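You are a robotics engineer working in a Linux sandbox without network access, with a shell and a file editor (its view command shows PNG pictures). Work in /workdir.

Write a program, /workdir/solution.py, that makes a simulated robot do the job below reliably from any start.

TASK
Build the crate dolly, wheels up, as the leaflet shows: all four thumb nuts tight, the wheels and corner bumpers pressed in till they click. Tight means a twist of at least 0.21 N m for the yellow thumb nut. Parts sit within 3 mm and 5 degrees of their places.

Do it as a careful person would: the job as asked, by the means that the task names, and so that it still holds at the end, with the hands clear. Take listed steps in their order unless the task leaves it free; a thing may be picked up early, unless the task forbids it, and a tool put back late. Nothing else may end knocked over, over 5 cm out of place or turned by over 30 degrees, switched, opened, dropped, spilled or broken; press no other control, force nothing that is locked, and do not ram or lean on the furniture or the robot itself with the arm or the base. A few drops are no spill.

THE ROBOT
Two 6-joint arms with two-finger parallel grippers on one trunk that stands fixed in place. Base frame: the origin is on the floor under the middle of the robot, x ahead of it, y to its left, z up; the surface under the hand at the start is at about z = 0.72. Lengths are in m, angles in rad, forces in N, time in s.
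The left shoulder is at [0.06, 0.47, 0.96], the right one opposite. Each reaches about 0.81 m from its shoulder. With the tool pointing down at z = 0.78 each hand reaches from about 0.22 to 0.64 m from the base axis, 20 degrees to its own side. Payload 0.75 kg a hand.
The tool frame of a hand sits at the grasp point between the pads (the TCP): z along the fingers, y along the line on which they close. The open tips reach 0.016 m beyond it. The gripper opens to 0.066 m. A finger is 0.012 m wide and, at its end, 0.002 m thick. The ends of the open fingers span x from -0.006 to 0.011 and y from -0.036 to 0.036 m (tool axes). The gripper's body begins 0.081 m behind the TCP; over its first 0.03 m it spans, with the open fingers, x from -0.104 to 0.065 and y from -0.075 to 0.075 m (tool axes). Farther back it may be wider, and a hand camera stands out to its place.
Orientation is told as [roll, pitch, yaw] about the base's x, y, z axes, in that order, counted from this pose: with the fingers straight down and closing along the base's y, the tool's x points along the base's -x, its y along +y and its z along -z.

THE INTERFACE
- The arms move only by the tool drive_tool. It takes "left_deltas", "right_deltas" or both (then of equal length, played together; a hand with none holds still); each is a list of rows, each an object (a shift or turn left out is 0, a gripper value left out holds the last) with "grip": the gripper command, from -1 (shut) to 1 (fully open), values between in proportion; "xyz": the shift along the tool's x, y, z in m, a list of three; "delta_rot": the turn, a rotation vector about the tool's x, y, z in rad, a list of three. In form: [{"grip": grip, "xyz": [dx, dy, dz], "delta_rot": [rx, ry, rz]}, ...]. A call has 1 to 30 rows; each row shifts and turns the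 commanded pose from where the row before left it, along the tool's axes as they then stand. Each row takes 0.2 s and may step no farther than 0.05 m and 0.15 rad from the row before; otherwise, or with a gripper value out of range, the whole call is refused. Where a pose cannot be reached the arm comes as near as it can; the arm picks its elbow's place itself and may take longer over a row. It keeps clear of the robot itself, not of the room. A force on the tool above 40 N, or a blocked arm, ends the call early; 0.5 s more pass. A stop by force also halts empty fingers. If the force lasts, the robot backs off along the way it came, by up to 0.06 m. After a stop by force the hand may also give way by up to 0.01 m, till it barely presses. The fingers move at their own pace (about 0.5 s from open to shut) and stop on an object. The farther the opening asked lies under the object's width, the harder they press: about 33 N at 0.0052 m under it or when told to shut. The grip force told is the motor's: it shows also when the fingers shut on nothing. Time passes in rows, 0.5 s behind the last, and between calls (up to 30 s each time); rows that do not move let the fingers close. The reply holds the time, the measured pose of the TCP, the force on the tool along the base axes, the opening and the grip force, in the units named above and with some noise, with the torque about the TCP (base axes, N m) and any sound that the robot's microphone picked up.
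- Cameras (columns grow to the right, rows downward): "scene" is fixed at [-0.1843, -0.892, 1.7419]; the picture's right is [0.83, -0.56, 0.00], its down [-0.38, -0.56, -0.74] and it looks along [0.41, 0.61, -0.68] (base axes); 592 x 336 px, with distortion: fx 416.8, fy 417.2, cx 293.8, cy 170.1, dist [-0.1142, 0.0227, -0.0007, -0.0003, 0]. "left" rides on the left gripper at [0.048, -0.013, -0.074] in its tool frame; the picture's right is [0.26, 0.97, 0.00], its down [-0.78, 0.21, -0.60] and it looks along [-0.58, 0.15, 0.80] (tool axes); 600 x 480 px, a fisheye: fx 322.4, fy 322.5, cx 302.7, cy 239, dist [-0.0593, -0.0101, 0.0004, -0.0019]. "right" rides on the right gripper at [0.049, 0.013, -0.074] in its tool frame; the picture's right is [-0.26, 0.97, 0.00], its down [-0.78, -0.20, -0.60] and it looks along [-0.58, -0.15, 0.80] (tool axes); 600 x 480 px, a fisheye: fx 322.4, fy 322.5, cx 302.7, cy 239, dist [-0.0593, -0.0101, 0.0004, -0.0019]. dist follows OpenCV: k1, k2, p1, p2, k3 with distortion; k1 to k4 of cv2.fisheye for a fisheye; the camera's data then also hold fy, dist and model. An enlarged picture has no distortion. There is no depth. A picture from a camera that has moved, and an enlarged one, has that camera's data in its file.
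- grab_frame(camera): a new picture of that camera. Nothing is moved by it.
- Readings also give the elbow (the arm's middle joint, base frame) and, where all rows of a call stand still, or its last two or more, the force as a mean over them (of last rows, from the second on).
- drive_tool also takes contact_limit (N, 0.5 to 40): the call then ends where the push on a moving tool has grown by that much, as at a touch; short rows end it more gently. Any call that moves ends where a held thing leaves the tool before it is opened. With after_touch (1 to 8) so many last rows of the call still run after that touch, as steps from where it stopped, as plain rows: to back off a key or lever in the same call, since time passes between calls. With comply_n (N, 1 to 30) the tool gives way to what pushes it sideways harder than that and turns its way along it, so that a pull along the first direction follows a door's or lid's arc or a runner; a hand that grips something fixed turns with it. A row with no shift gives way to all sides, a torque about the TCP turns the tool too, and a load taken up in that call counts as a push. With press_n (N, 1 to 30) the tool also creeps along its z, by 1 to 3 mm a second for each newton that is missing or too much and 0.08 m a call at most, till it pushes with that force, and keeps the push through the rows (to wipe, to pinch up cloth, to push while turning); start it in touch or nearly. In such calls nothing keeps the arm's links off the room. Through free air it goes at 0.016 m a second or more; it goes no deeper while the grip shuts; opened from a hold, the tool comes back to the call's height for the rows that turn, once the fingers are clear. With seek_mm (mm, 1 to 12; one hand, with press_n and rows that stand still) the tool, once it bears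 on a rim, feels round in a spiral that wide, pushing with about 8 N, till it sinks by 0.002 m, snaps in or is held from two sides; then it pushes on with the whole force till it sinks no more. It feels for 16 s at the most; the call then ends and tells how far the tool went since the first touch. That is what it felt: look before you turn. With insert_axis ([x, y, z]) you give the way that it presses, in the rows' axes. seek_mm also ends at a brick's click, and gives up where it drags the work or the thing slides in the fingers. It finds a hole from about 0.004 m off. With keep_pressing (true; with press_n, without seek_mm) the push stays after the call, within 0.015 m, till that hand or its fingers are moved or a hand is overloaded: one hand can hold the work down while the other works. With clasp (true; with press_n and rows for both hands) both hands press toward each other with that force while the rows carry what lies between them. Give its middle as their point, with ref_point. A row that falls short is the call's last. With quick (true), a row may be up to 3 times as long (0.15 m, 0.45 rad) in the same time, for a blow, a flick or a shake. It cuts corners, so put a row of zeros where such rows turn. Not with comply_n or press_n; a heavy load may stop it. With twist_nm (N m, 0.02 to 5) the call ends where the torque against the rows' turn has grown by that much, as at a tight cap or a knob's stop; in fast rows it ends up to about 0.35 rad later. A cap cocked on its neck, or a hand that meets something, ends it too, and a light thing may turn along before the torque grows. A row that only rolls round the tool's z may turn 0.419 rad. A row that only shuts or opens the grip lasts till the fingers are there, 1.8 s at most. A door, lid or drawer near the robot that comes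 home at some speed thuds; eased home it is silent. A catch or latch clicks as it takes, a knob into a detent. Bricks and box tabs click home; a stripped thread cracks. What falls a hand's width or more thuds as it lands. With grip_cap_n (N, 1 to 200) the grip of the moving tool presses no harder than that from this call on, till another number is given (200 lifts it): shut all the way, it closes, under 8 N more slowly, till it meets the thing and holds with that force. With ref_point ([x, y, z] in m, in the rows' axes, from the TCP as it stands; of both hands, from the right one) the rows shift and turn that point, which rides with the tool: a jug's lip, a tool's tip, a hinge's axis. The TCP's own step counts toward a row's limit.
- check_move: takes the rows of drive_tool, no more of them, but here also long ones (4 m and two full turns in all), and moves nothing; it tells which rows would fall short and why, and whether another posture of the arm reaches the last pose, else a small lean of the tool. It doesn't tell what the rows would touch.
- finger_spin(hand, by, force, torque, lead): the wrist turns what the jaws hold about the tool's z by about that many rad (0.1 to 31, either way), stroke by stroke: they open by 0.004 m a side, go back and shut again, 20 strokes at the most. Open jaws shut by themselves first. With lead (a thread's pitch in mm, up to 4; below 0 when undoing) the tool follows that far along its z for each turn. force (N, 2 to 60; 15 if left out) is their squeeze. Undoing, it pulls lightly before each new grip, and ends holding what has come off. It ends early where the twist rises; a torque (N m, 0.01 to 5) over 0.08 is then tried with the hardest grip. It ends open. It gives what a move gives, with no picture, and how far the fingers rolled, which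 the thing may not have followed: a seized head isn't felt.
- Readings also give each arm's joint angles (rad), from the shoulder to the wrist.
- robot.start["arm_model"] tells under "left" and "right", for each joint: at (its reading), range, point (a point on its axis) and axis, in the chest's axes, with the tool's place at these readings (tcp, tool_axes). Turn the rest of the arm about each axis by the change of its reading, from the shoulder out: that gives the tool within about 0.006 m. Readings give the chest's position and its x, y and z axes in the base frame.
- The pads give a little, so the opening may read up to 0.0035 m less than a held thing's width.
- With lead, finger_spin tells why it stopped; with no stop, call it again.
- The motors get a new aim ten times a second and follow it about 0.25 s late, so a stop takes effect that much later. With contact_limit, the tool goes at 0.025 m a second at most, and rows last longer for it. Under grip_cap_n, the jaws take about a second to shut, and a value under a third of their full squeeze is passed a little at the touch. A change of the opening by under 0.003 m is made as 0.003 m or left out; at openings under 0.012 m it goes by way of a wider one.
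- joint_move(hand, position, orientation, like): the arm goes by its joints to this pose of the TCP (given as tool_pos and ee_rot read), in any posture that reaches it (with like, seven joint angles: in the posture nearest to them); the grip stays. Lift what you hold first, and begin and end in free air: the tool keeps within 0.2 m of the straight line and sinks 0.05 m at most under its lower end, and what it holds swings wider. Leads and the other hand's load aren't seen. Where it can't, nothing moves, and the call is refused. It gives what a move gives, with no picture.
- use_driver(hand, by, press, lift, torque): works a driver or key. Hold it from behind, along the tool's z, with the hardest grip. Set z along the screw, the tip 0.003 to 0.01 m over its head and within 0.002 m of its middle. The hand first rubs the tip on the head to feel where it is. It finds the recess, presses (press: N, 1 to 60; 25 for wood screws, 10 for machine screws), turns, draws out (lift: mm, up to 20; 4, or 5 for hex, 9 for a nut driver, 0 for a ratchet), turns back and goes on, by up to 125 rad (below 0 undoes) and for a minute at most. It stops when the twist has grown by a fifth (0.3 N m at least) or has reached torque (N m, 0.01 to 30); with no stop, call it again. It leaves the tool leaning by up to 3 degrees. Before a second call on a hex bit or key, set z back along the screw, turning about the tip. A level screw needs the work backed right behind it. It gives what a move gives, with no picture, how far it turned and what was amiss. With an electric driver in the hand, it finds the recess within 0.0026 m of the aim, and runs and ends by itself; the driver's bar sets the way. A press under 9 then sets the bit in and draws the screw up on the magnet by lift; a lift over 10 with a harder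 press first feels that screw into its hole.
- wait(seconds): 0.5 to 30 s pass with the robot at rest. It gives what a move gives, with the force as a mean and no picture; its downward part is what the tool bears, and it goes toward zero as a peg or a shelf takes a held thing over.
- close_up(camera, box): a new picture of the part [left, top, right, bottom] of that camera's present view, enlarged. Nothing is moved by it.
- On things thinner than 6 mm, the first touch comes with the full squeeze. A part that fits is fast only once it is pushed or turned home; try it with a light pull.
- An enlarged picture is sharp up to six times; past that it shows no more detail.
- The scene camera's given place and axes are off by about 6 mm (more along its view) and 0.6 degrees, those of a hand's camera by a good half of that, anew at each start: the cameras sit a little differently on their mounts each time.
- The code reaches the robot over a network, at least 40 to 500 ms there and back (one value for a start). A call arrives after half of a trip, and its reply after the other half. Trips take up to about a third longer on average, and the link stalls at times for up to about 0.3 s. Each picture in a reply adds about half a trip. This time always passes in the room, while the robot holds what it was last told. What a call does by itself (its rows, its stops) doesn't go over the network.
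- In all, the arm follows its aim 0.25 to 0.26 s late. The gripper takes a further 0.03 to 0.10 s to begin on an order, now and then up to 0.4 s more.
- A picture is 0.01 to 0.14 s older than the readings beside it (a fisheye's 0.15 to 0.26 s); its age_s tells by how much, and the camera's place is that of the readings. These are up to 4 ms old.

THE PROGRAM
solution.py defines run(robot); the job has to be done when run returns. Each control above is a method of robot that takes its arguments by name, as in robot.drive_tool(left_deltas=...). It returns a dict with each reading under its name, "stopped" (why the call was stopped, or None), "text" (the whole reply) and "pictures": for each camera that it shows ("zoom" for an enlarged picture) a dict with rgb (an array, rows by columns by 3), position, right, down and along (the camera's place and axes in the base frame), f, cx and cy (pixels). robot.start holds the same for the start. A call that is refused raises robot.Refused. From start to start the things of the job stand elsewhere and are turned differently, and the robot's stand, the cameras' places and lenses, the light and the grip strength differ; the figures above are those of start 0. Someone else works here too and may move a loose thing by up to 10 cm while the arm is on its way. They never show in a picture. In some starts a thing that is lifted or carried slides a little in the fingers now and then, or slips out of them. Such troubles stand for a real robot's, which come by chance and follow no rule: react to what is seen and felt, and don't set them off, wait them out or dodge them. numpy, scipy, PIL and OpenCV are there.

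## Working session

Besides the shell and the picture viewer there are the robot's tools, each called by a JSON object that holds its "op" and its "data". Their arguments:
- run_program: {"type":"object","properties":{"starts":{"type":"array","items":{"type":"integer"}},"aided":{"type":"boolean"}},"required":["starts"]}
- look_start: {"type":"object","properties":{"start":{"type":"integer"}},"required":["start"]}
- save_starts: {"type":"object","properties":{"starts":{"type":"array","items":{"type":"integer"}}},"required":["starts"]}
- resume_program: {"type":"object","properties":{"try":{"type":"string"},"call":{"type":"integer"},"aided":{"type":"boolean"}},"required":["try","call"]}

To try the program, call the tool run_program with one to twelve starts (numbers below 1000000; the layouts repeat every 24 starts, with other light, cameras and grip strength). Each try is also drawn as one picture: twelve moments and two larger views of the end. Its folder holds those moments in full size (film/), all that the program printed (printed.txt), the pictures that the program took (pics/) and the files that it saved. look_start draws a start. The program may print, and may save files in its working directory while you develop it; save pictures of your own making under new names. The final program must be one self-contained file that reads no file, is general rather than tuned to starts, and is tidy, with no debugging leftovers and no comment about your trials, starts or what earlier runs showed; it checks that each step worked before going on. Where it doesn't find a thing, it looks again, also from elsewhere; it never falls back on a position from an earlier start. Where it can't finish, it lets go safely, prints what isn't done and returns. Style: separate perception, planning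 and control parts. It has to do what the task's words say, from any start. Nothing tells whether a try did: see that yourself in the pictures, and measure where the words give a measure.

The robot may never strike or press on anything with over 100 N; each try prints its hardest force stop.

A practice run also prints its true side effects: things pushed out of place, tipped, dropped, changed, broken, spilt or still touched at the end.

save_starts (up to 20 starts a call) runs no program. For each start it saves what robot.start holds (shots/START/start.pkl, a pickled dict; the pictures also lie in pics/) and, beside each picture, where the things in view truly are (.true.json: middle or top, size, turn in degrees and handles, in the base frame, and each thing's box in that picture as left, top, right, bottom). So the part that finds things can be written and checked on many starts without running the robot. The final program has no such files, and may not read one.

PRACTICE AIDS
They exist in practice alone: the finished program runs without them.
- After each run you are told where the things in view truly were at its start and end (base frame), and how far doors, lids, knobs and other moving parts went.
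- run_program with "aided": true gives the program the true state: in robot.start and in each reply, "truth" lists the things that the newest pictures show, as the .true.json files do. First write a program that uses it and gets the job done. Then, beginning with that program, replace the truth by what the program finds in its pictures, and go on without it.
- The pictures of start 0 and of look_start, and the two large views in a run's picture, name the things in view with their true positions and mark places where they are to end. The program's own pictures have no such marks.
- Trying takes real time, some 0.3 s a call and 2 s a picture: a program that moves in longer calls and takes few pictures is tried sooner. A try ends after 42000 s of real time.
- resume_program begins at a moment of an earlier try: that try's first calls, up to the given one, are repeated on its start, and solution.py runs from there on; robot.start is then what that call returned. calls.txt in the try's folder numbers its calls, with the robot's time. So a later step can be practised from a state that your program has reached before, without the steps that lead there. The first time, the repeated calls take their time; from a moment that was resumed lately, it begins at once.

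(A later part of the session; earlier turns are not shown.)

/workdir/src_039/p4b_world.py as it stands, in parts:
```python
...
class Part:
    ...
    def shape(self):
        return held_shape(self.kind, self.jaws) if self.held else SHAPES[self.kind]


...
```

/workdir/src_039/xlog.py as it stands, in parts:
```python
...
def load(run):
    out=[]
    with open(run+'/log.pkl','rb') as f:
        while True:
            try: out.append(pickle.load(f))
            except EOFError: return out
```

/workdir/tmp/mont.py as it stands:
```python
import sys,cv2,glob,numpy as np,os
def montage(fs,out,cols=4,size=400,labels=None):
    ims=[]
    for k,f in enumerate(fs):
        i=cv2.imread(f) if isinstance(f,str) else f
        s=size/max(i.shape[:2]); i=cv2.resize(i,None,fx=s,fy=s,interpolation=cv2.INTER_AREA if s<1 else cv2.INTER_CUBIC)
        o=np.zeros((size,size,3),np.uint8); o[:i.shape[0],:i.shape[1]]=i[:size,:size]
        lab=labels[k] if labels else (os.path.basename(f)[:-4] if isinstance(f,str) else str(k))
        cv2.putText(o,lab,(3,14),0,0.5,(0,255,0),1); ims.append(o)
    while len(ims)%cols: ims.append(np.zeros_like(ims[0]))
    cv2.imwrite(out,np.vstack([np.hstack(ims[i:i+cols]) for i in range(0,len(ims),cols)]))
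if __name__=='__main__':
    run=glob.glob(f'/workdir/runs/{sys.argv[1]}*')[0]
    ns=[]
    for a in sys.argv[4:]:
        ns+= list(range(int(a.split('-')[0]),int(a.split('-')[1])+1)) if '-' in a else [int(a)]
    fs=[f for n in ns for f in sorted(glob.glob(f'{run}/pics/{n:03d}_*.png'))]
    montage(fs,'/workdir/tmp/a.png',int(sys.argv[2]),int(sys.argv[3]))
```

```bash
cd /workdir; cat src/p10_job.py; cat src/p4b_world.py
```

```text
from p9_work import *
from devlog import checkpoint  #D
from contextlib import suppress
# ======================================================================
# The job
# ======================================================================

class Scout(Skill):
    """Looks over the table from above."""

    PLACES = [(0.02, 0.12), (None, 0.10), (None, 0.30), (None, 0.50),
              (0.04, 0.50), (0.02, 0.30), (0.17, 0.30), (0.18, 0.50)]
    STANCES = [(0.22, 0.0), (0.19, 0.9), (0.26, -0.9), (0.2, 2.2)]
    MOST_LOOKS = 40

    def points(self, side):
        """Points to look at on one side: over the mat, beside it, and along the table's front."""
        x, y = self.world.mat[:2, 3]
        sign = 1 if side == "left" else -1
        return [np.array([TABLE_LOW[0] + 0.1 if ahead is None else x + ahead, y + sign * aside, MAT_TOP])
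                for ahead, aside in self.PLACES]

    def view(self, point, kinds=KINDS[1:], thorough=False, away=0.24, swing=0.0):
        """Scan the table round a point with a hand that can see there; gives the places worth a closer look."""
        point = np.r_[point[:2], max(MAT_TOP, self.world.ground(point))]
        nearer = self.rig.hands["left" if point[1] > self.world.mat[1, 3] else "right"]
        for hand in (nearer, nearer.other):
            tool = viewpoint(hand, point, away, swing)
            if tool is not None:
                hand.grip(FULL_WIDTH)
                self.mover.overlook(hand, tool)
                return self.sight.scan(self.sight.look(hand), kinds, point if thorough else None)
        return []

    def survey(self):
        for side in ("right", "left"):
            for point in self.points(side):
                with suppress(Trouble):
                    self.view(point)

    def search(self, kind, attempt):
        """Look for a missing part, outwards from where one was seen last, and at each attempt from another side."""
        on_deck = [self.world.deck[:3, 3] + (0.06 * sx, 0.1 * sy, 0) for sx, sy in CORNERS]
        points = self.points("left") + self.points("right") + on_deck
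        if kind in self.world.last_seen:
            points.insert(0, self.world.last_seen[kind])
        missing, seen = self.world.missing(kind), []
        while points and self.world.missing(kind) >= missing:
            seen.append(points.pop(0))
            with suppress(Trouble):
                for hint in self.view(seen[-1], [kind], True, *self.STANCES[attempt % len(self.STANCES)]):
                    planned = np.array(seen + points)[:, :2]
                    if len(planned) < self.MOST_LOOKS and np.linalg.norm(planned - hint[:2], axis=1).min() > 0.04:
                        note("  hint", hint * 1000)  #D
                        points.append(hint)
            points.sort(key=lambda point: distance(point[:2], seen[0][:2]) + 0.7 * distance(point[:2], seen[-1][:2]))
        return self.world.missing(kind) < missing

    def find_deck(self):
        """Look for the deck from above: near where it was, and then wherever its colour shows."""
        views = [self.sight.grab("scene")]
        self.world.deck_found = True
        for side, hand in self.rig.hands.items():
            self.mover.travel(hand, viewpoint(hand, self.points(side)[0], 0.3))
            views.append(self.sight.take(hand))
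            self.sight.anchor(views[-1], "mat")
            if self.sight.regain_deck(views[-1], self.world.deck):
                return
        deck = find_deck(views)
        resting = self.world.mat @ resting_deck((inverse(self.world.mat) @ deck)[:2, 3])
        guess = twisted(resting, np.r_[0, 0, 0, 0, 0, turn_vector(deck @ inverse(resting))[2]])
        if not self.sight.regain_deck(views[-1], guess):
            raise Trouble("the deck does not show")


class Job:
    MOST_STEPS, MOST_TROUBLES, MOST_IMPASSES, PATIENCE = 200, 40, 7, 6

    def __init__(self, robot):
        self.rig = Rig(robot)
        self.world = World(self.rig.belief)
        self.sight = Sight(self.rig, self.world)
        self.mover = Mover(self.rig, self.world)
        self.planner = Planner(self.rig.hands, self.world)
        self.scout, self.carrying, self.nudging, self.screwing, self.pressing, self.shifting = (
            skill(self.rig, self.world, self.sight, self.mover)
            for skill in (Scout, Carrying, Nudging, Screwing, Pressing, Shifting))
        self.searches, self.troubles, self.troubles_in_a_row, self.unloadings = Counter(), [], 0, 0

    def begin(self):
        self.sight.place_deck_and_mat(self.rig.robot.start["pictures"])
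        for hand in self.rig.hands.values():
            hand.restart()
        self.scout.survey()

    def build(self):
        for _ in range(self.MOST_STEPS):
            if not self.world.stages() or len(self.troubles) >= self.MOST_TROUBLES:
                return
            checkpoint(self)  #D
            step = None
            try:
                if self.tidy_up() or self.regain_bearings() or self.find_missing():
                    continue
                step, self.unloadings = self.planner.next_step(self.world.stages()), 0
                note("STEP", describe(step))  #D
                if step:
                    self.planner.nudges += isinstance(step, Nudge)
                    self.skill_for(step).run(step)
                    if getattr(step, "seat", None):
                        self.planner.impasses = self.troubles_in_a_row = 0
                elif self.planner.impasses < self.MOST_IMPASSES:
                    self.reconsider()
                else:
                    return
            except (Trouble, ValueError) as trouble:
                note("TROUBLE", trouble, "" if isinstance(trouble, Trouble) else __import__("traceback").format_exc())  #D
                self.troubles.append(str(trouble))
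                self.troubles_in_a_row += 1
                if step:
                    self.planner.blame(step)

    def skill_for(self, step):
        if isinstance(step, Fasten):
            return self.screwing if step.seat.kind == "nut" else self.pressing
        return {Carry: self.carrying, Nudge: self.nudging, Shift: self.shifting}[type(step)]

    def reconsider(self):
        """With no step in sight: look anew, in turn at the parts that are needed and at the whole table."""
        self.planner.relent()
        if self.planner.impasses % 2:
            for part in self.world.loose():
                part.score *= 0.8
            for part in self.world.loose(self.world.stages()[0][0].kind):
                self.scout.view(self.world.frame(part)[:3, 3], [part.kind], True, 0.2)
        else:
            for part in self.world.loose():
                self.world.forget(part)
            self.searches.clear()
            self.scout.survey()

    def tidy_up(self):
        """Deal with what a failed step has left: a lost load, a lost deck, a load that is still held."""
        for hand in self.rig.hands.values():
            if hand.load and not hand.holds_load():
                self.world.lose(hand.load)
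                hand.load = None
                return True
        if not self.world.deck_found:
            self.scout.find_deck()
            return True
        for hand in self.rig.hands.values():
            if hand.load:
                self.unload(hand)
                return True
        return False

    def unload(self, hand):
        """Put the load down at a free spot; failing that twice, just where it is."""
        self.unloadings += 1
        step = self.planner.spot_for_load(hand) if self.unloadings < 3 else None
        if step:
            self.carrying.put_down(hand, step.spot)
        else:
            self.carrying.abandon(hand)

    def regain_bearings(self):
        """After many troubles without progress, learn anew where the hands and the things are."""
        if self.troubles_in_a_row < self.PATIENCE:
            return False
        note("AFRESH")  #D
        self.troubles_in_a_row = 0
        self.sight.start_afresh()
        self.scout.survey()
        return True

    def find_missing(self):
        """Look for parts that are not accounted for; for those of later steps only once."""
        needed = self.world.stages()[0][0].kind
        for kind in KINDS:
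            if self.world.missing(kind) > 0 and self.searches[kind] < (4 if kind == needed else 1):
                note("SEARCH", kind, self.searches[kind])  #D
                self.searches[kind] += 1
                if self.scout.search(kind, self.searches[kind] - 1):
                    self.searches[kind] = 0
                return True
        return False

    def finish(self):
        """Let go of what is still held, and take the hands clear."""
        for hand in self.rig.hands.values():
            with suppress(Trouble):
                if hand.load:
                    self.carrying.abandon(hand)
                self.mover.park(hand)

    def report(self):
        undone = [str(seat) for seat in self.world.seats if not seat.done]
        print("Not done: " + ", ".join(undone) if undone else "The dolly is built.")
        for seat in self.world.seats:
            if seat.done and seat.kind == "nut":
                print(f"The {seat} was tightened with {max(seat.part.twists):.2f} N m.")
            if seat.silent_presses >= Pressing.MOST_PRESSES:
                print(f"The {seat} was pressed with full force, but not heard to click.")
        for trouble, count in Counter(self.troubles).items():
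            print(f"Setback ({count} x): {trouble}.")


def describe(step):  #D
    if isinstance(step, Carry):  #D
        return "carry %s %s %s grip %d cost %.1f to %s" % (step.hand.side, step.part.kind, step.part.local[:3, 3] * 1000, GRIPS[step.part.kind].index(step.grip), step.cost, step.seat.name if step.seat else (step.spot.carrier, step.spot.local[:3, 3] * 1000))  #D
    return "fasten %s %s %s cost %.1f" % (step.hand.side, step.seat.kind, step.seat.name, step.cost) if isinstance(step, Fasten) else str(step)  #D


def run(robot):
    cv2.setNumThreads(1)
    job = Job(robot)
    try:
        job.begin()
        job.build()
    finally:
        job.finish()
        job.report()
from p0_base import *
from p1b_kit import *
# ======================================================================
# The state of the job: parts, seats, and what carries them
# ======================================================================

KINDS = ("brace", "fork", "nut", "wheel", "bumper")
UNFASTENED = {"brace": 0.0, "fork": 0.0, "nut": 7.5 * MM, "wheel": 1 * MM, "bumper": 4.5 * MM}
COUNTS = {"brace": 2, "fork": 4, "nut": 4, "wheel": 4, "bumper": 4}


class Part:
    """A part at a pose on the mat or the deck, or in a hand."""

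    def __init__(self, kind, carrier, local, score=0.0):
        self.kind, self.carrier, self.local, self.score = kind, carrier, local, score
        self.seat, self.width, self.jaws, self.regrips = None, 0.0, FULL_WIDTH, 0
        self.twists, self.tumbled, self.absences = [], False, 0

    @property
    def held(self):
        return self.carrier not in ("mat", "deck")

    @property
    def shape(self):
        return held_shape(self.kind, self.jaws) if self.held else SHAPES[self.kind]


class Seat:
    """A place on the deck for a part."""

    carrier = "deck"

    def __init__(self, kind, name, local):
        self.kind, self.name, self.local = kind, name, local
        self.part, self.done, self.leeway, self.silent_presses = None, False, 0.0, 0
        self.is_handle = kind == "bumper" and local[0, 3] < 0

    def __str__(self):
        return f"{self.name} {self.kind}"

    def misfit(self, local):
        """How far a part at this pose on the deck is from the seat: sideways, upwards, and in angle."""
        shift, axes = local[:3, 3] - self.local[:3, 3], self.local[:3, :3].T @ local[:3, :3]
        lean, yaw = angle_between(axes[:, 2], EZ), math.atan2(axes[1, 0], axes[0, 0])
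        lean = min(lean, math.pi - lean) if self.kind == "wheel" else lean
        yaw = {"brace": wrapped(yaw, math.pi), "fork": yaw}.get(self.kind, 0)
        return math.hypot(*shift[:2]), shift[2], math.hypot(lean, yaw)

    def holds(self, local, slack=1.0):
        """Whether a part at this pose is on the seat, if not yet fastened."""
        aside, rise, angle = self.misfit(local)
        return max(aside, -rise) < 3 * MM * slack and rise < UNFASTENED[self.kind] + 2.5 * MM and angle < 0.12 * slack


def make_seats():
    rows = {1: "far", -1: "near"}
    seats = [Seat("brace", rows[sx], pose((sx * ROW, 0, 0))) for sx in rows]
    for sx, sy in CORNERS:
        name = rows[sx] + (" left" if sy > 0 else " right")
        fork = Seat("fork", name, pose((sx * ROW, sy * PIN, BRACE_THICKNESS), about_z((1 - sy) * math.pi / 2)))
        seats += [fork,
                  Seat("nut", name, pose((sx * ROW, sy * STUD, BRACE_THICKNESS + PLATE_THICKNESS))),
                  Seat("wheel", name, fork.local @ pose((0, 0, AXLE_HEIGHT), Z_TO_X)),
                  Seat("bumper", name, pose((sx * PEG_X, sy * PEG_Y, 0)))]
    return seats


class World:
    def __init__(self, belief):
        self.belief = belief
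        self.parts = []
        self.seats = make_seats()
        self.last_seen, self.dropped, self.absent = {}, set(), []
        self.deck_found = True

    @property
    def mat(self):
        return self.belief.frames["mat"]

    @property
    def deck(self):
        return self.belief.frames["deck"]

    def carrier_frame(self, carrier):
        if carrier in self.belief.frames:
            return self.belief.frames[carrier]
        return self.belief.true_tool(carrier, self.belief.angles[carrier])

    def frame(self, part):
        return self.carrier_frame(part.carrier) @ part.local

    def put(self, part, frame, carrier=None):
        part.carrier = carrier or ("deck" if self.over_deck(frame[:3, 3]) else "mat")
        part.local = inverse(self.carrier_frame(part.carrier)) @ frame

    def forget(self, part):
        self.unseat(part)
        self.parts.remove(part)
        self.last_seen[part.kind] = self.frame(part)[:3, 3]

    def lose(self, part):
        """Forget a part that may have fallen."""
        self.forget(part)
        self.dropped.add(part.kind)

    def miss(self, part):
        """Forget a part that the hand did not find in its place."""
        self.forget(part)
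        part.absences += 1
        self.absent.append(part)

    def is_at(self, part, kind, frame):
        middles = carry(frame, MIDDLES[kind]), carry(self.frame(part), MIDDLES[kind])
        return part.kind == kind and distance(*middles) < 15 * MM

    def seat(self, part, seat, rise=0.0):
        part.carrier, part.local = "deck", shifted(seat.local, rise * EZ)
        part.seat, seat.part, seat.done = seat, part, seat.kind in ("brace", "fork")
        if not self.wants(part.kind):
            self.parts = [other for other in self.parts if other.seat or other.kind != part.kind]

    def wants(self, kind):
        return any(seat.kind == kind and not seat.part for seat in self.seats)

    def unseat(self, part):
        if part.seat:
            part.seat.part, part.seat.done, part.seat = None, False, None

    def missing(self, kind):
        return COUNTS[kind] - sum(part.kind == kind for part in self.parts)

    def loose(self, kind=None):
        return [part for part in self.parts if not (part.seat or part.held) and kind in (None, part.kind)]

    def stages(self):
        """The open seats in the leaflet's order; last come the near pegs, by which the deck is moved."""
        stages = [[seat for seat in self.seats if (seat.kind, seat.is_handle, seat.done) == (kind, last, False)]
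                  for kind in KINDS for last in (False, True)]
        return [seats for seats in stages if seats]

    def over_deck(self, points):
        local = carry(inverse(self.deck), points)
        return (np.abs(local[..., :2]) < DECK_HALF).all(-1)

    def over_mat(self, points, margin=0.0):
        return (np.abs(carry(inverse(self.mat), points)[..., :2]) < MAT_HALF + margin).all(-1)

    def ground(self, points):
        """The height of the table, the mat or the deck under these points."""
        flat = np.asarray(points)[..., :2]
        deck, mat = (top[2, 3] - (flat - top[:2, 3]) @ top[:2, 2] / top[2, 2] for top in (self.deck, self.mat))
        level = np.concatenate([flat, mat[..., None]], -1)
        return np.where(self.over_deck(level), deck, mat - MAT_THICKNESS * ~self.over_mat(level))

    def body(self, thing, margin=-0.3 * MM, weight=1.0):
        if thing in ("mat", "deck"):
            return Body(SHAPES[thing], self.belief.frames[thing], margin, weight)
        return Body(thing.shape, self.frame(thing), margin, weight)

    def bodies(self, margin=0.0, without=()):
        return [self.body(thing, margin) for thing in ("deck", *self.parts) if thing not in without]
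```

```bash
cd /workdir/tmp; python3 - <<'E'
import cv2,glob,numpy as np
from mont import montage
fs=sorted(glob.glob('../runs/039_start172/film/*.png'))
print(cv2.imread(fs[0]).shape)
ims=[]
for f in fs[5:]:
    i=cv2.imread(f); h,w=i.shape[:2]
    ims.append(i[int(h*0.1):int(h*0.55),int(w*0.35):int(w*0.68)])
montage(ims,'a.png',4,400,[f.split('/')[-1] for f in fs[5:]])
E
```

```text
(400, 640, 3)
```

View /workdir/tmp/a.png

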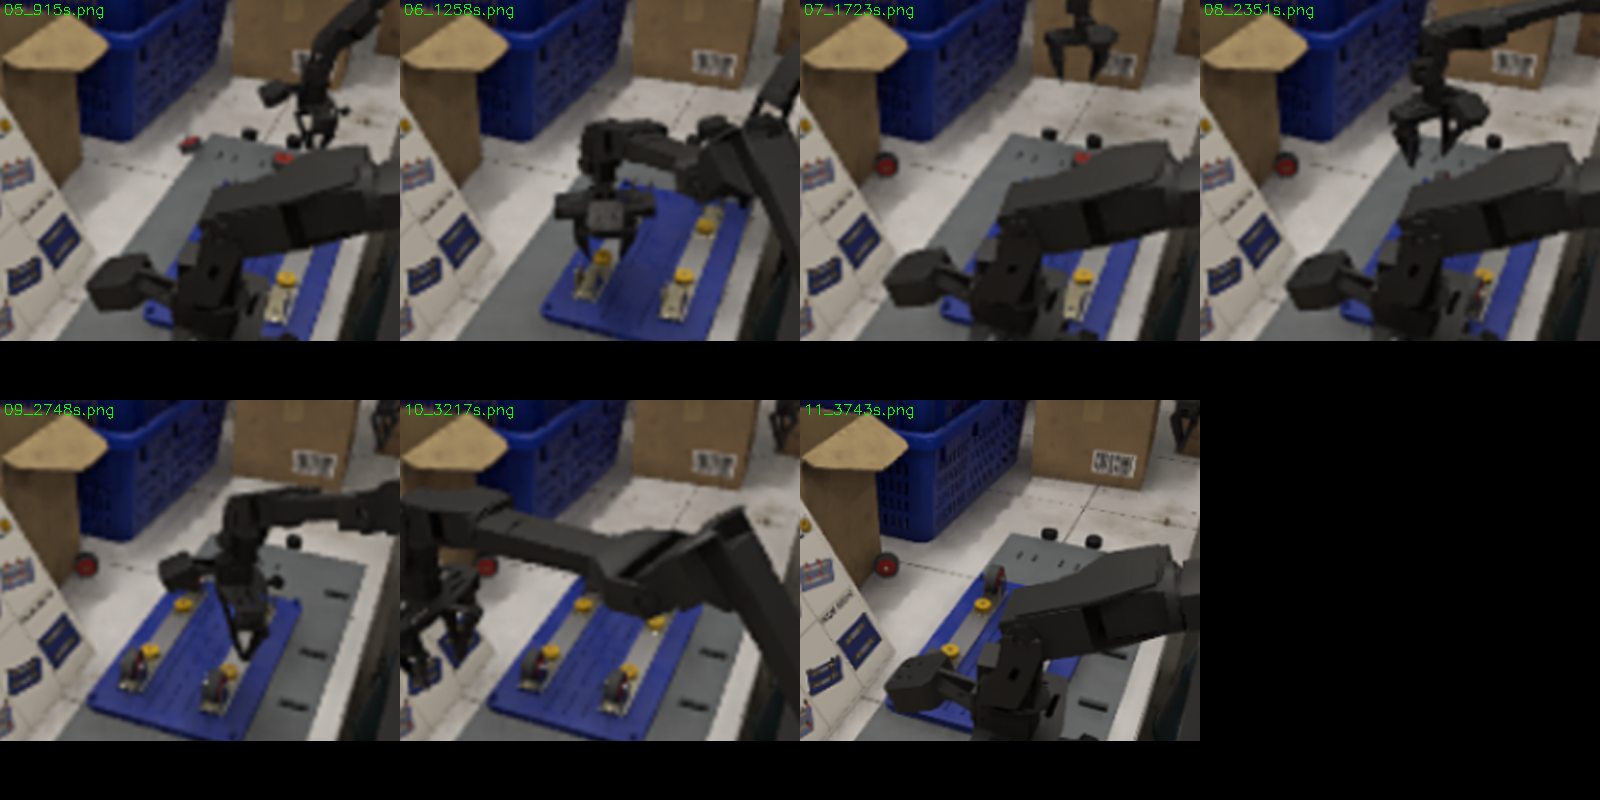

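```bash
cd /workdir; cat src/p6_sight.py
```

```text
from p0_base import *
from p1b_kit import *
from p3_view import *
from p4b_world import *
from p5_hand import *
# ======================================================================
# Perception: finding the deck and the parts
# ======================================================================

TABLE_LOW, TABLE_HIGH = np.array([0.225, -0.74]), np.array([0.80, 0.68])
SCATTER = MAT_HALF + (0.075, 0.23)


def table_grid(cell, low=TABLE_LOW, high=TABLE_HIGH):
    xs, ys = np.meshgrid(np.arange(low[0], high[0], cell), np.arange(low[1], high[1], cell), indexing="ij")
    return np.stack([xs, ys, np.full_like(xs, MAT_TOP)], -1)


def rectangles(votes, grid, half, rim, yaws):
    """For each yaw: the best match and its pose, for a rectangle with votes for it inside and against it on its rim."""
    cell, reach = grid[1, 0, 0] - grid[0, 0, 0], math.hypot(*half) + 2 * rim
    around = table_grid(cell, (-reach, -reach), (reach + cell / 2,) * 2)
    for yaw in yaws:
        beyond = (np.abs(around @ about_z(yaw * DEG))[..., :2] - half).max(-1)
        pattern = np.where(beyond < 0, 1, np.where(beyond < rim, -1, 0)).astype(np.float32)
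        match = cv2.filter2D(np.float32(votes), -1, pattern / np.abs(pattern).sum(), borderType=cv2.BORDER_CONSTANT)
        yield match.max(), pose(grid.reshape(-1, 3)[match.argmax()], about_z(yaw * DEG))


def best_of(scored):
    return max(scored, key=lambda item: item[0], default=(0.0, None))


def find_deck(views):
    """The pose of the blue rectangle of the deck's size."""
    grid = table_grid(5 * MM, TABLE_LOW - 0.08) + DECK_THICKNESS * EZ
    votes, voters = np.zeros(grid.shape[:2]), np.zeros(grid.shape[:2])
    for view in views:
        pixels = view.project(grid)
        blue = view.sample(view.colour("blue"), pixels)
        seen = view.sees(grid.reshape(-1, 3)).reshape(blue.shape)
        seen &= (blue > 0.5) | (view.sample(view.tone, pixels).mean(2) > 4.2)
        votes += seen * (2 * blue - 1)
        voters += seen
    return best_of(rectangles(votes / np.maximum(voters, 1), grid, DECK_HALF, 0.035, range(-45, 46, 3)))[1]


def resting(kind, tilts, turns, period=2 * math.pi, axis=EY):
    """Poses of a part that lies on the plane z = 0 with its middle over the origin."""
    points = SHAPES[kind].edges[:, :3]
    middle = (points.min(0) + points.max(0)) / 2
    poses = []
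    for tilt in tilts:
        for yaw in np.arange(turns) * period / turns:
            axes = about_z(yaw) @ turn(axis * tilt * DEG)
            poses.append(pose(np.r_[-(axes @ middle)[:2], -(points @ axes[2]).min()], axes))
    return poses


class Looks:
    """How to find one kind of part: its colour, the size and height of that patch, and the ways it may lie."""

    def __init__(self, colour, size, height, least, shown, reach=0.0, level=(), leaning=(), fallen=()):
        self.colour, self.size, self.height, self.least, self.shown = colour, size, height, least, shown
        self.level, self.leaning, self.fallen = level, leaning, fallen
        self.shifts = table_grid(3.6 * MM, (-reach, -reach), (reach + MM,) * 2).reshape(-1, 3) * (1, 1, 0)


LOOKS = {
    "brace": Looks("light", 0.02, 0.010, 0.9, 0.45),
    "fork": Looks("brass", 0.018, 0.012, 0.25, 0.38, 0.036, resting("fork", [0], 36),
                  fallen=resting("fork", [25, -25, 65, -65, 90, -90], 24)
                  + resting("fork", [-32, -15, 15, 147], 24, axis=EX)),
    "nut": Looks("yellow", 0.013, 0.014, 0.3, 0.45, 0.011, resting("nut", [0], 1), resting("nut", [36], 12),
                 resting("nut", [90], 10)),
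    "wheel": Looks("red", 0.015, 0.027, 0.1, 0.45, 0.018,
                   resting("wheel", [0], 1) + resting("wheel", [90], 12, math.pi), resting("wheel", [30], 10)),
    "bumper": Looks("dark", 0.016, 0.013, 0.7, 0.6, 0.011, resting("bumper", [0], 1), resting("bumper", [15], 8),
                    resting("bumper", [90], 10)),
}
FACES = {"nut": ((NUT_HEIGHT, 6 * MM), np.arange(6.2, 11.5, 0.4) * MM),
         "bumper": ((BUMPER_HEIGHT, 0.0), np.arange(4, 10, 0.4) * MM)}
HINTED = {"brace": 0.2, "bumper": 0.42}
SWINGS = {"brace": 0.08 * np.arange(1, 5), "fork": 0.2 * np.arange(1, 5)}


def is_overturned(view, kind, frame):
    """Whether a level nut or bumper shows its other face than this pose has it; only the underside bears a ring."""
    if kind not in FACES or abs(frame[2, 2]) < 0.9 or distance(frame[:3, 3], view.eye) > 0.24:
        return False
    (top, underside), radii = FACES[kind]
    upright = frame[2, 2] > 0
    points = carry(frame, [circle(radius, top if upright else underside, 32) for radius in radii])
    tone = view.sample(view.tone, view.project(points)).mean(2)
    tone = (tone + np.roll(tone, 1, axis=1) + np.roll(tone, -1, axis=1)) / 3
    steps = np.abs(tone[4:] - tone[:-4]).max(0)[view.sees(points[-1])]
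    return len(steps) > 12 and (np.median(steps) > 0.08) == upright


def dark_holes(view, frame, slides=np.zeros(1)):
    """For a brace that is slid so far along its length: how much darker than their rims its four holes are."""
    middles = (slides[:, None] + (-PIN, -STUD, STUD, PIN)).reshape(-1, 1, 1) * EY + BRACE_THICKNESS * EZ
    inner, outer = (view.sample(view.tone, view.project(carry(frame, middles + circle(radius, 0, 8)))).mean(2)
                    for radius in (2 * MM, 7.5 * MM))
    return (np.clip(outer.min(1) - inner.mean(1), 0, 0.6) * view.sees(carry(frame, middles[:, 0]))).reshape(-1, 4)


def slide_to_holes(view, frame):
    """How far along its length a brace at this pose has to slide for its holes to lie on dark spots."""
    slides = np.arange(-70, 71) * MM
    return slides[np.argmax(dark_holes(view, frame, slides).sum(1) - 0.25 * ramp(np.abs(slides), 0, 10 * MM))]


def spreads(along, up, lean, yaw):
    return np.array([along * MM, along * MM, up * MM, lean, lean, yaw])


class Sight:
    """Takes pictures with the hands and keeps the belief and the world up to date with them."""

    PLAIN, SHOWN, FAINT, GONE = 0.43, 0.36, 0.29, 0.2
    RANGE, FOCUS, VAGUE = 0.36, 0.06, 0.5 * MM
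    MOUNT_GUESSES = millimetres([(0, 0, 0)] + [(4 * sx, 2 * sy, z) for sx, sy in CORNERS for z in (-4, 4)])
    CALIBRATIONS = 3

    def __init__(self, rig, world):
        self.rig, self.belief, self.world = rig, rig.belief, world
        self.mount_errors = {side: [] for side in rig.hands}
        self.gains = {camera: white_balance(picture) for camera, picture in rig.robot.start["pictures"].items()}
        for side, hand in rig.hands.items():
            view = View(rig.robot.start["pictures"][side])
            hand.given_mount = hand.mount = inverse(read_pose(rig.robot.start, side)) @ view.frame

    def grab(self, camera, picture=None):
        return View(picture or self.rig.robot.grab_frame(camera=camera)["pictures"][camera], self.gains[camera])

    def take(self, hand, picture=None):
        view = self.grab(hand.side, picture)
        hand.note(view.frame @ inverse(hand.given_mount))
        self.place(hand, view)
        return view

    def place(self, hand, view):
        tool = hand.tool
        view.frame, view.hand = tool @ hand.mount, hand
        view.blockers = [*finger_bodies(tool, hand.width + 0.5 * MM, 2.5 * MM), TRUNK]

    def calibrate(self, view):
        """Find how the camera sits on its mount from where it shows the fingers; the median of a few views counts."""
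        def fitted(guess):
            view.frame, view.blockers = shifted(hand.given_mount, guess), []
            fit = fit_bodies(view, fingers, view.eye, spreads(3, 3, 0.004, 0.004))
            return fit.support, twist_between(hand.given_mount, inverse(fit.motion) @ view.frame)

        hand = view.hand
        fingers = finger_bodies(np.eye(4), hand.width, -0.3 * MM)
        support, error = best_of(map(fitted, self.MOUNT_GUESSES))
        note("calibrate", hand.side, support, error * 1000)  #D
        if support > self.SHOWN:
            self.mount_errors[hand.side].append(error)
            hand.mount = twisted(hand.given_mount, np.median(self.mount_errors[hand.side], axis=0))
        self.place(hand, view)

    def start_afresh(self):
        """Doubt what has been learned about the cameras and the arms."""
        for side, errors in self.mount_errors.items():
            errors.clear()
            self.belief.loosen(side, 0.25 * np.r_[Belief.OFFSET, Belief.GIVE, Belief.REST])

    def fit_carrier(self, view, name, doubt):
        seated = [part for part in self.world.parts if part.seat] if name == "deck" else []
        bodies = [self.world.body(name), *(self.world.body(part, weight=0.4) for part in seated)]
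        pivot = view.hand.tool[:3, 3]
        spread = np.linalg.cholesky(self.belief.spread(view.hand.side, name, pivot, doubt))
        return fit_bodies(view, bodies, pivot, spread, self.world.bodies(2.5 * MM, without=(name, *seated)))

    def anchor(self, view, name, doubt=3):
        """Fit the mat or the deck, and learn from it where it and the hand are.

        If a held brace hides all but far edges across the rows, these would mislead.
        """
        hand, fit = view.hand, self.fit_carrier(view, name, doubt)
        if fit.count < 40 or fit.support < self.SHOWN:
            note("  anchor", name, "FAILED", fit.support, fit.count) if fit.count >= 40 else None  #D
            return False
        along = self.world.deck[:3, 1]
        if hand.load and hand.load.kind == "brace":  #D
            note("  along", name, "%.2f sd %.2f prior %.2f" % (np.linalg.solve(fit.information + np.eye(6), fit.evidence)[:3] @ along * 1000, fit.vagueness(along) * 1000, math.sqrt(self.belief.spread(hand.side, name, fit.pivot)[1, 1]) * 1000))  #D
        if hand.load and hand.load.kind == "brace" and fit.vagueness(along) > self.VAGUE:
            fit.disregard(along)
        used = self.belief.learn(hand.side, name, fit)  #D
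        #R self.belief.learn(hand.side, name, fit)
        note("  anchor", name, fit.support, fit.count, fit.twist * 1000, "doubt %d" % used if used else "")  #D
        self.place(hand, view)
        return True

    def look(self, hand):
        view = self.take(hand)
        if len(self.mount_errors[hand.side]) < self.CALIBRATIONS and not hand.load:
            self.calibrate(view)
        view.shows_deck, view.shows_mat = self.anchor(view, "deck"), self.anchor(view, "mat")
        return view

    def look_at_deck(self, hand):
        """A look that must find the deck, even if it has been pushed a little."""
        view = self.look(hand)
        if not view.shows_deck:
            self.belief.loosen("deck", spreads(4, 1, 0.01, 0.03))
            if not self.anchor(view, "deck", doubt=8):
                self.world.deck_found = False
                raise Trouble("the deck is not where it was")
        return view

    def regain_deck(self, view, guess):
        """Fit the deck from a rough guess; if it does not show plainly there, the belief stays as it was."""
        frame, covariance = self.world.deck, self.belief.covariance.copy()
        self.belief.place("deck", guess, spreads(14, 2.5, 0.02, 0.1))
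        for _ in range(2):
            fit = self.fit_carrier(view, "deck", 0)
            self.belief.place("deck", fit.motion @ self.world.deck, spreads(5, 2, 0.015, 0.03))
        note("  regain", fit.support, fit.count, twist_between(frame, self.world.deck) * 1000)  #D
        if fit.support > self.PLAIN and fit.count > 300:
            return self.anchor(view, "deck")
        self.belief.frames["deck"], self.belief.covariance = frame, covariance
        return False

    def refit(self, view, part, spread, frame=None):
        """The part's pose near the given or the known one, and the share of its outline that bears it out."""
        frame = self.world.frame(part) if frame is None else frame
        fit = fit_bodies(view, [Body(part.shape, frame)], carry(frame, MIDDLES[part.kind]), spread,
                         self.world.bodies(without=(part,)))
        note("  refit", part.kind, fit.support, fit.count, fit.twist * 1000)  #D
        show(view, part.kind, [Body(part.shape, fit.motion @ frame)], self.world.bodies(without=(part,)))  #D
        return fit.motion @ frame, fit.support * (fit.count > 15)

    def on_level_ground(self, kind, frame):
        points = carry(frame, PART_POINTS[kind])
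        return np.ptp(self.world.ground(points)) < 1 * MM and not self.world.over_deck(points).any()

    def levelled(self, kind, frame):
        """The pose, put right if the part lies almost level on level ground."""
        for way in (EZ, -EZ, unit(frame[:3, 2] * (1, 1, 0)))[:3 if kind == "wheel" else 2]:
            if angle_between(frame[:3, 2], way) < 0.1:
                lean = turn_vector(turn_onto(frame[:3, 2], way))
                frame = twisted(frame, np.r_[0, 0, 0, lean], carry(frame, MIDDLES[kind]))
                gap = carry(frame, SHAPES[kind].edges[:, :3])[:, 2].min() - self.world.ground(frame[:3, 3])
                return shifted(frame, -gap * EZ) if abs(gap) < 5 * MM else frame
        return frame

    def right_way_up(self, view, kind, frame, support, others):
        """The pose that was fitted, or that of the part turned over if the view shows it so."""
        if support < self.PLAIN or not is_overturned(view, kind, frame):
            return frame
        note("  OVERTURNED", kind, frame[:3, 3] * 1000, frame[2, 2])  #D
        frame = self.levelled(kind, frame @ pose((0, 0, FACES[kind][0][0]), DOWN))
        return self.rated(view, kind, frame, others, spreads(4, 2, 0.03, 0.03))[1]

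    def refit_level(self, view, part, within):
        frame = self.world.frame(part)
        frame = self.levelled(part.kind, frame) if part.carrier == "mat" else frame
        return self.refit(view, part, spreads(within, 0.4 * within + 0.5, 0.01, 0.015 * within), frame)

    def refit_brace(self, view, part, within):
        """Its long edges fit even if it has slid along them or leans a little, so its holes are looked for too."""
        frame, support = self.refit_level(view, part, within)
        slide = slide_to_holes(view, frame)
        if abs(slide) < 5 * MM and not part.tumbled:
            return frame, support
        spread = np.kron(np.eye(2), frame[:3, :3]) * (2 * MM, 4 * MM, 2 * MM, 0.02, 0.08, 0.02)
        return self.refit(view, part, spread, frame @ pose(slide * EY))

    def locate(self, view, part, within):
        """Refit a loose part that the hand is to take; False if it is not there.

        A brace has to show plainly, as the deck's ribs fit much of its outline too.
        """
        frame, least = self.world.frame(part), self.PLAIN if part.kind == "brace" else self.FAINT
        if part.kind == "brace":
            frame, support = self.refit_brace(view, part, within)
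        elif self.on_level_ground(part.kind, frame):
            frame, support = self.refit_level(view, part, within)
        else:
            frame, support = self.refit(view, part, spreads(within, 0.5 * within + 0.5, 0.03 * within, 0.015 * within))
        if part.tumbled:
            frame = self.right_way_up(view, part.kind, frame, support, self.world.bodies(without=(part,)))
        if support > least:
            self.world.put(part, frame)
        return support > least

    def locate_load(self, view, within):
        """Refit the part in the hand, which can only have slid or swung between the pads; False if it does not show.

        A nut's size tells its distance too poorly to correct that by a little.
        """
        part, tool = view.hand.load, view.hand.tool
        part.jaws = view.hand.width

        def fitted(within, swing=0.0, fixed_depth=False):
            frame = twisted(self.world.frame(part), np.r_[0, 0, 0, swing * tool[:3, 1]], carry(tool, PADS))
            middle, spread = carry(frame, MIDDLES[part.kind]), np.zeros((6, 6))
            ray = unit(middle - view.eye)
            spread[:3, :3] = tool[:3, :3] * np.array([within, 0.6, within]) * MM
            spread[3:, 3:] = tool[:3, :3] * np.array([0.015, 0.025 * within, 0.012])
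            spread[:3, 3:] = np.cross(spread[3:, 3:].T, middle - tool[:3, 3]).T
            spread[:3] -= 0.87 * fixed_depth * np.outer(ray, ray @ spread[:3])
            frame, support = self.refit(view, part, spread, frame)
            return support - 0.08 * (swing != 0), frame

        support, frame = fitted(within, fixed_depth=part.kind == "nut" and within < 3)
        if support < self.PLAIN:
            swings = SWINGS.get(part.kind, 0.25 * np.arange(1, 6))
            support, frame = best_of([(support + 0.02, frame), fitted(3 * within),
                                      *(fitted(3, swing) for swing in (*swings, *-swings))])
        if support > self.FAINT:
            self.world.put(part, frame, view.hand.side)
        return support > self.FAINT

    def share_seen(self, view, kind, frame, others):
        """How much of a part at this pose nothing hides."""
        return view.sees(carry(frame, SHAPES[kind].outline(carry(inverse(frame), view.eye))[0][::5]), others).mean()

    def from_above(self, view, kind, others=()):
        """A grid over the table, the cells that are seen, and how far each stands out in this kind's colour."""
        looks, cell = LOOKS[kind], 4 * MM
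        middle = np.clip(view.eye[:2], TABLE_LOW, TABLE_HIGH)
        grid = table_grid(cell, np.maximum(TABLE_LOW - 0.04, middle - 0.36), np.minimum(TABLE_HIGH, middle + 0.36))
        grid[..., 2] = self.world.ground(grid) + looks.height
        seen = view.sees(grid.reshape(-1, 3), others).reshape(grid.shape[:2]).astype(np.float32)
        colour = view.sample(view.colour(looks.colour), view.project(grid))
        inner, outer = (cv2.GaussianBlur(colour * seen, (0, 0), size) / (cv2.GaussianBlur(seen, (0, 0), size) + 1e-3)
                        for size in (0.5 * looks.size / cell, 1.8 * looks.size / cell))
        return grid, seen, (inner - outer) * seen

    def patches(self, view, kind):
        """Places on the table that stand out in the colour of this kind of part."""
        grid, _, contrast = self.from_above(view, kind)
        peaks = (contrast > LOOKS[kind].least) & (contrast >= cv2.dilate(contrast, np.ones((9, 9), np.uint8)))
        peaks &= self.in_scatter(grid)
        return grid[peaks][np.argsort(-contrast[peaks])]

    def in_scatter(self, points):
        """Whether a part may have got to these points; further out stand the table's other things."""
        x, y, _ = np.moveaxis(carry(inverse(self.world.mat), points), -1, 0)
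        return (x < SCATTER[0]) & (np.abs(y) < SCATTER[1]) & (points[..., 0] > TABLE_LOW[0])

    def bars(self, view):
        """The poses of bars of a brace's size that are light, or that hide the blue of the deck."""
        grid, seen, contrast = self.from_above(view, "brace", self.world.bodies(5 * MM, without=("deck",)))
        hides_deck = (0.6 - view.sample(view.colour("blue"), view.project(grid))) * seen * self.world.over_deck(grid)
        for votes, count in ((np.clip(contrast, -0.5, 0.5), 3), (hides_deck, 1)):
            for _ in range(count):
                bars = sorted(rectangles(votes, grid, BRACE_HALF, 0.012, range(0, 180, 3)), key=lambda bar: -bar[0])
                yield from (shifted(frame, -4 * MM * EZ) for _, frame in bars[:2])
                votes = votes * (np.abs(carry(inverse(bars[0][1]), grid)[..., 0]) > BRACE_HALF[0])

    def find_brace(self, view):
        """The score and the pose of the bar that is most like a brace; only its holes make that sure."""
        def fitted(frame):
            spread = np.kron(np.eye(2), frame[:3, :3]) * (6 * MM, 20 * MM, 6 * MM, 0.05, 0.2, 0.03)
            return self.rated(view, "brace", frame, self.world.bodies(), spread)

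        fits = [fitted(frame) for frame in self.bars(view)]
        slides = [(frame, slide_to_holes(view, frame)) for _, frame in fits]
        fits += [fitted(frame @ pose(slide * EY)) for frame, slide in slides if abs(slide) > 5 * MM]
        return best_of((score * (0.3, 0.7, 1, 1, 1)[(dark_holes(view, frame) > 0.08).sum()], frame)
                       for score, frame in fits)

    def rated(self, view, kind, frame, others, spread, search=True):
        """The score and the pose of the best fit near this pose."""
        fit = fit_bodies(view, [Body(SHAPES[kind], frame)], carry(frame, MIDDLES[kind]), spread, others, search)
        return fit.support * min(1, 1.3 * self.share_seen(view, kind, fit.motion @ frame, others)), fit.motion @ frame

    def best_pose(self, view, kind, ground, rests, others):
        """The best fit of a part that lies near this point in one of these ways."""
        shifts, guesses = LOOKS[kind].shifts, []
        for rest in rests:
            frame = shifted(rest, ground)
            outline = Outline(view, [Body(SHAPES[kind], frame)], spacing=5.0)
            if len(outline) > 10:
                outline.thin_out(70, np.random.default_rng(0))
                moves = view.project(outline.points[:, None] + shifts) - outline.pixels[:, None]
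                scores = outline.scores(moves.astype(np.float32), 4)
                guesses.append((scores.max(), shifted(frame, shifts[scores.argmax()])))
        frames = [frame for _, frame in sorted(guesses, key=lambda guess: -guess[0])[:3]]
        tight, wide = spreads(3.2, 1.5, 0.03, 0.1), spreads(3.2, 4, 0.12, 0.1)
        return best_of(self.rated(view, kind, frame, others, tight if self.on_level_ground(kind, frame) else wide,
                                  search=False) for frame in frames)

    def identify(self, view, kind, point, without, thorough):
        """The score and the pose of a part of this kind near the point: on the ground, or on top of something."""
        looks, world = LOOKS[kind], self.world
        others = [body for body in world.bodies(without=without) if distance(body.frame[:2, 3], point[:2]) < 0.3]
        at_edge = world.over_mat(point, 0.03) and not world.over_mat(point, -0.03)
        ways = [(looks.level, 0.0), (looks.leaning, 0.03), (looks.fallen, 0.07)][:3 if thorough else 1 + at_edge]
        best = (0.0, None)
        for lift in (0, 10, 26)[:3 if thorough and world.over_deck(point) else 1]:
            ground = point + (view.eye - point) * lift * MM / (view.eye - point)[2] - looks.height * EZ
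            for rests, handicap in ways:
                if best[0] < looks.shown + 0.25 and (handicap == 0 or best[0] > 0.1):
                    score, frame = self.best_pose(view, kind, ground, rests, others)
                    best = best_of([best, (score - handicap - 0.002 * lift, frame)])
        score, frame = best
        return score, self.right_way_up(view, kind, frame, score, others) if kind in world.dropped else frame

    def recheck(self, view, part):
        """Refit a loose part that should be in plain view, and forget it if it is not there."""
        frame = self.world.frame(part)
        if distance(frame[:3, 3], view.eye) > 0.8 * self.RANGE or not (view.shows_deck or view.shows_mat):
            return
        share = self.share_seen(view, part.kind, frame, self.world.bodies(without=(part,)))
        if share > 0.75:
            frame, support = self.refit(view, part, spreads(4, 1.5, 0.02, 0.04))
            if support < self.GONE:
                note("FORGET", part.kind, frame[:3, 3] * 1000)  #D
                self.world.forget(part)
            elif support * share > 0.85 * part.score:
                self.world.put(part, frame)
                part.score = max(part.score, support * share)

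    def admit(self, kind, score, frame):
        """Add a part that was found, unless a surer one is in that place, or the hand has twice found none there."""
        def clashes(other):
            return (world.is_at(other, kind, frame) or world.body(other).distance(carry(frame, CORES[kind])).min() < 0
                    or Body(part.shape, frame).distance(carry(world.frame(other), CORES[other.kind])).min() < 0)

        world = self.world
        part = next((old for old in world.absent if old not in world.parts and world.is_at(old, kind, frame)),
                    Part(kind, "mat", frame))
        if part.absences >= 2:
            return
        part.score = score
        world.put(part, frame)
        part.tumbled = kind in world.dropped
        seats = [seat for seat in world.seats
                 if part.carrier == "deck" and seat.kind == kind and not seat.part and seat.holds(part.local)]
        rivals = [other for other in (world.loose() if seats else world.parts) if not other.held and clashes(other)]
        if any(other.seat or other.score - LOOKS[other.kind].shown > score - LOOKS[kind].shown for other in rivals):
            return
        world.parts = [other for other in world.parts if other not in rivals] + [part]
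        note("ADMIT", kind, score, frame[:3, 3] * 1000, "tilt %.0f" % (angle_between(frame[:3, 2], EZ) / DEG), [seat.name for seat in seats])  #D
        for seat in seats:
            world.seat(part, seat, max(0, seat.misfit(part.local)[1]) * (kind == "nut"))

    def scan_seats(self, view, kind):
        """Admit the parts that sit unknown on their seats."""
        for seat in self.world.seats:
            frame = self.world.deck @ seat.local
            if seat.kind == kind and not seat.part and distance(frame[:3, 3], view.eye) < 0.8 * self.RANGE:
                score, frame = best_of(self.rated(view, kind, shifted(frame, rise * EZ), self.world.bodies(),
                                                  spreads(1, 2, 0.015, 0.015)) for rise in {0.0, UNFASTENED[kind]})
                if score > LOOKS[kind].shown:
                    self.admit(kind, score, frame)

    def sightings(self, view, kind, focus):
        """The places, the scores and the poses of what may be loose parts of this kind that are not surely known."""
        world = self.world
        if kind == "brace":
            score, frame = self.find_brace(view)
            yield frame[:3, 3], score, frame
            return
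        for point in self.patches(view, kind):
            unsure = [part for part in world.loose() if part.score < LOOKS[part.kind].shown + 0.12]
            known = [world.body(part, 5 * MM if focus is None or part.kind == kind else -1 * MM)
                     for part in world.parts if part not in unsure]
            if kind == "bumper":
                known.append(Body(SHAPES["fixtures"], world.mat, 8 * MM))
            if distance(point, view.eye) < self.RANGE and view.sees(point[None], known)[0]:
                thorough = focus is not None and (kind != "fork" or distance(point[:2], focus[:2]) < self.FOCUS)
                yield (point, *self.identify(view, kind, point, unsure, thorough))

    def is_on_table(self, kind, frame):
        lowest = carry(inverse(self.world.mat) @ frame, PART_POINTS[kind])[:, 2].min()
        return self.in_scatter(frame[:3, 3] - 0.01 * EX) and lowest > -MAT_THICKNESS - 7 * MM

    def scan(self, view, kinds=KINDS[1:], focus=None):
        """Bring the list of parts up to date with a view; gives the places that are worth a closer look.

        With a focus, the point that is looked at, the parts may lie in any way and on their seats.
        """
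        doubtful = []
        for part in self.world.loose():
            self.recheck(view, part)
        for kind in filter(self.world.wants, kinds):
            if focus is not None:
                self.scan_seats(view, kind)
            for point, score, frame in self.sightings(view, kind, focus):
                if score > LOOKS[kind].shown and self.world.wants(kind) and self.is_on_table(kind, frame):
                    self.admit(kind, score, frame)
                elif score >= HINTED.get(kind, -1):
                    doubtful.append(point)
        return doubtful

    def place_deck_and_mat(self, pictures):
        """A first guess from the start's pictures; the braces are first looked for on the mat's blocks."""
        views = [self.take(hand, pictures[side]) for side, hand in self.rig.hands.items()]
        deck = find_deck([*views, self.grab("scene", pictures["scene"])])
        self.belief.place("deck", deck, spreads(15, 0.3, 0.001, 0.04))
        self.belief.place("mat", deck @ inverse(DECK_HOME), spreads(3, 0.3, 0.0005, 0.005))
        self.belief.tie("mat", "deck", (1, 1, 0, 0, 0, 1))
        for side in (1, -1):
            self.world.parts.append(Part("brace", "mat", pose((BLOCK_X, side * BRACE_HOME, BLOCK_HEIGHT)), 0.6))
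```

```bash
cd /workdir/tmp; cat ../runs/039_start172/pics/000_scene.json; echo; python3 - <<'E'
import cv2,glob,numpy as np,json
j=json.load(open('../runs/039_start172/pics/000_scene.json'))
i=cv2.imread('../runs/039_start172/film/11_3743s.png')
def world(px,py,z):
    s=592/640; u,v=px*s,(py-(400-336/s)/2)*s
    K=np.array([[j['f'],0,j['cx']],[0,j['fy'],j['cy']],[0,0,1]])
    x,y=cv2.undistortPoints(np.array([[[u,v]]],float),K,np.array(j['dist']))[0,0]
    d=np.array(j['right'])*x+np.array(j['down'])*y+np.array(j['along']); p=np.array(j['position'])
    return p+d*(z-p[2])/d[2]
w=int(640*0.68)-int(640*0.35)
for (a,b) in [(86,165),(190,143)]:
    print(world(224+a*w/400,40+b*w/400,0.74))
E
ls ../runs/039_start172/pics | head -12; awk '$2>1258 && $2<1723' ../runs/039_start172/calls.txt | awk '{print $4}' | uniq -c | awk '{printf "%s×%s ",$1,substr($2,1,5)}'; awk '$2>1258' ../runs/039_start172/calls.txt | head -1;  awk '$2>1723' ../runs/039_start172/calls.txt | head -1
```

```text
{"position": [0.2085, 0.8734, 1.4178], "right": [-0.9294, -0.3691, 0.0], "down": [-0.245, 0.6169, -0.7479], "along": [0.2761, -0.6951, -0.6638], "f": 325.5, "cx": 293.8, "cy": 170.1, "fy": 325.8, "dist": [-0.1142, 0.0227, -0.0007, -0.0003, 0], "model": "radial", "age_s": 0.03}
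[ 0.82452074 -0.17343122  0.74      ]
[ 0.66110238 -0.33869558  0.74      ]
000_left.json
000_left.png
000_right.json
000_right.png
000_scene.json
000_scene.png
006_right.json
006_right.png
009_right.json
009_right.png
011_right.json
011_right.png
1×drive 1×grab_ 8×drive 1×grab_ 8×drive 1×grab_ 8×drive 1×grab_ 27×drive 1×grab_ 10×drive 1×grab_ 7×drive 1×grab_ 1×drive 1×grab_ 6×drive 1×joint 2×drive 1×grab_ 1×drive 1×grab_ 1×drive 1×grab_ 1×drive 1×grab_ 1×drive 1×grab_ 1×drive 1×grab_ 1×drive 1×grab_ 1×drive 1×grab_ 1×drive 1×grab_ 1×drive 1×grab_ 1×drive 1×grab_ 3×drive 1×grab_ 1×drive 1×grab_ 1×drive 1×grab_ 1×drive 1×grab_ 1×drive 1×grab_ 1×drive 1×grab_ 1×drive 1×grab_ 1×drive 1×grab_ 1×drive 1×grab_ 1×drive 1×grab_ 1×drive 1×grab_ 1×drive 1×grab_ 1×drive 1×grab_ 2×drive 1×grab_ 1×drive 1×grab_ 1×drive 1×grab_ 1×drive 1×grab_ 1×drive 1×grab_ 1×drive 1×grab_ 1×drive 1×grab_ 1×drive 1×grab_ 1×drive 1×grab_ 1×drive 1×grab_ 1×drive 1×grab_ 2×drive 1×grab_ 1×drive 1×grab_ 1×drive 1×grab_ 1×drive 1×grab_ 1×drive 1×grab_ 1×drive 1×grab_ 1×drive 1×grab_ 1×drive 1×grab_ 1×drive 1×grab_ 1×drive 1×grab_ 1×drive 1×grab_ 1×drive 1×grab_ 1×drive 1×grab_ 2×drive 1×grab_ 1×drive 1×grab_ 1×drive 1×grab_ 1×drive 1×grab_ 1×drive 1×grab_ 1×drive 1×grab_ 1×drive 1×grab_ 1×drive 1×grab_ 1×drive 1×grab_ 1×drive 1×grab_ 1×drive 1×grab_ 2×drive 1×grab_ 1×drive 1×grab_ 1×drive 1×grab_ 1×drive 1×grab_ 1×drive 1×grab_ 1×drive 1×grab_ 1×drive 1×grab_ 1×drive 1×grab_ 1×drive 1×grab_ 1×drive 1×grab_ 1×drive 1×grab_ 1×drive 1×grab_ 3×drive 1×grab_ 1×drive 1×grab_ 1×drive 1×grab_ 1×drive 1×grab_ 1×drive 1×grab_ 1×drive 1×grab_ 1×drive 1×grab_ 1×drive 1×grab_ 770 1258.3 s drive_tool
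1022 1726.7 s drive_tool
```

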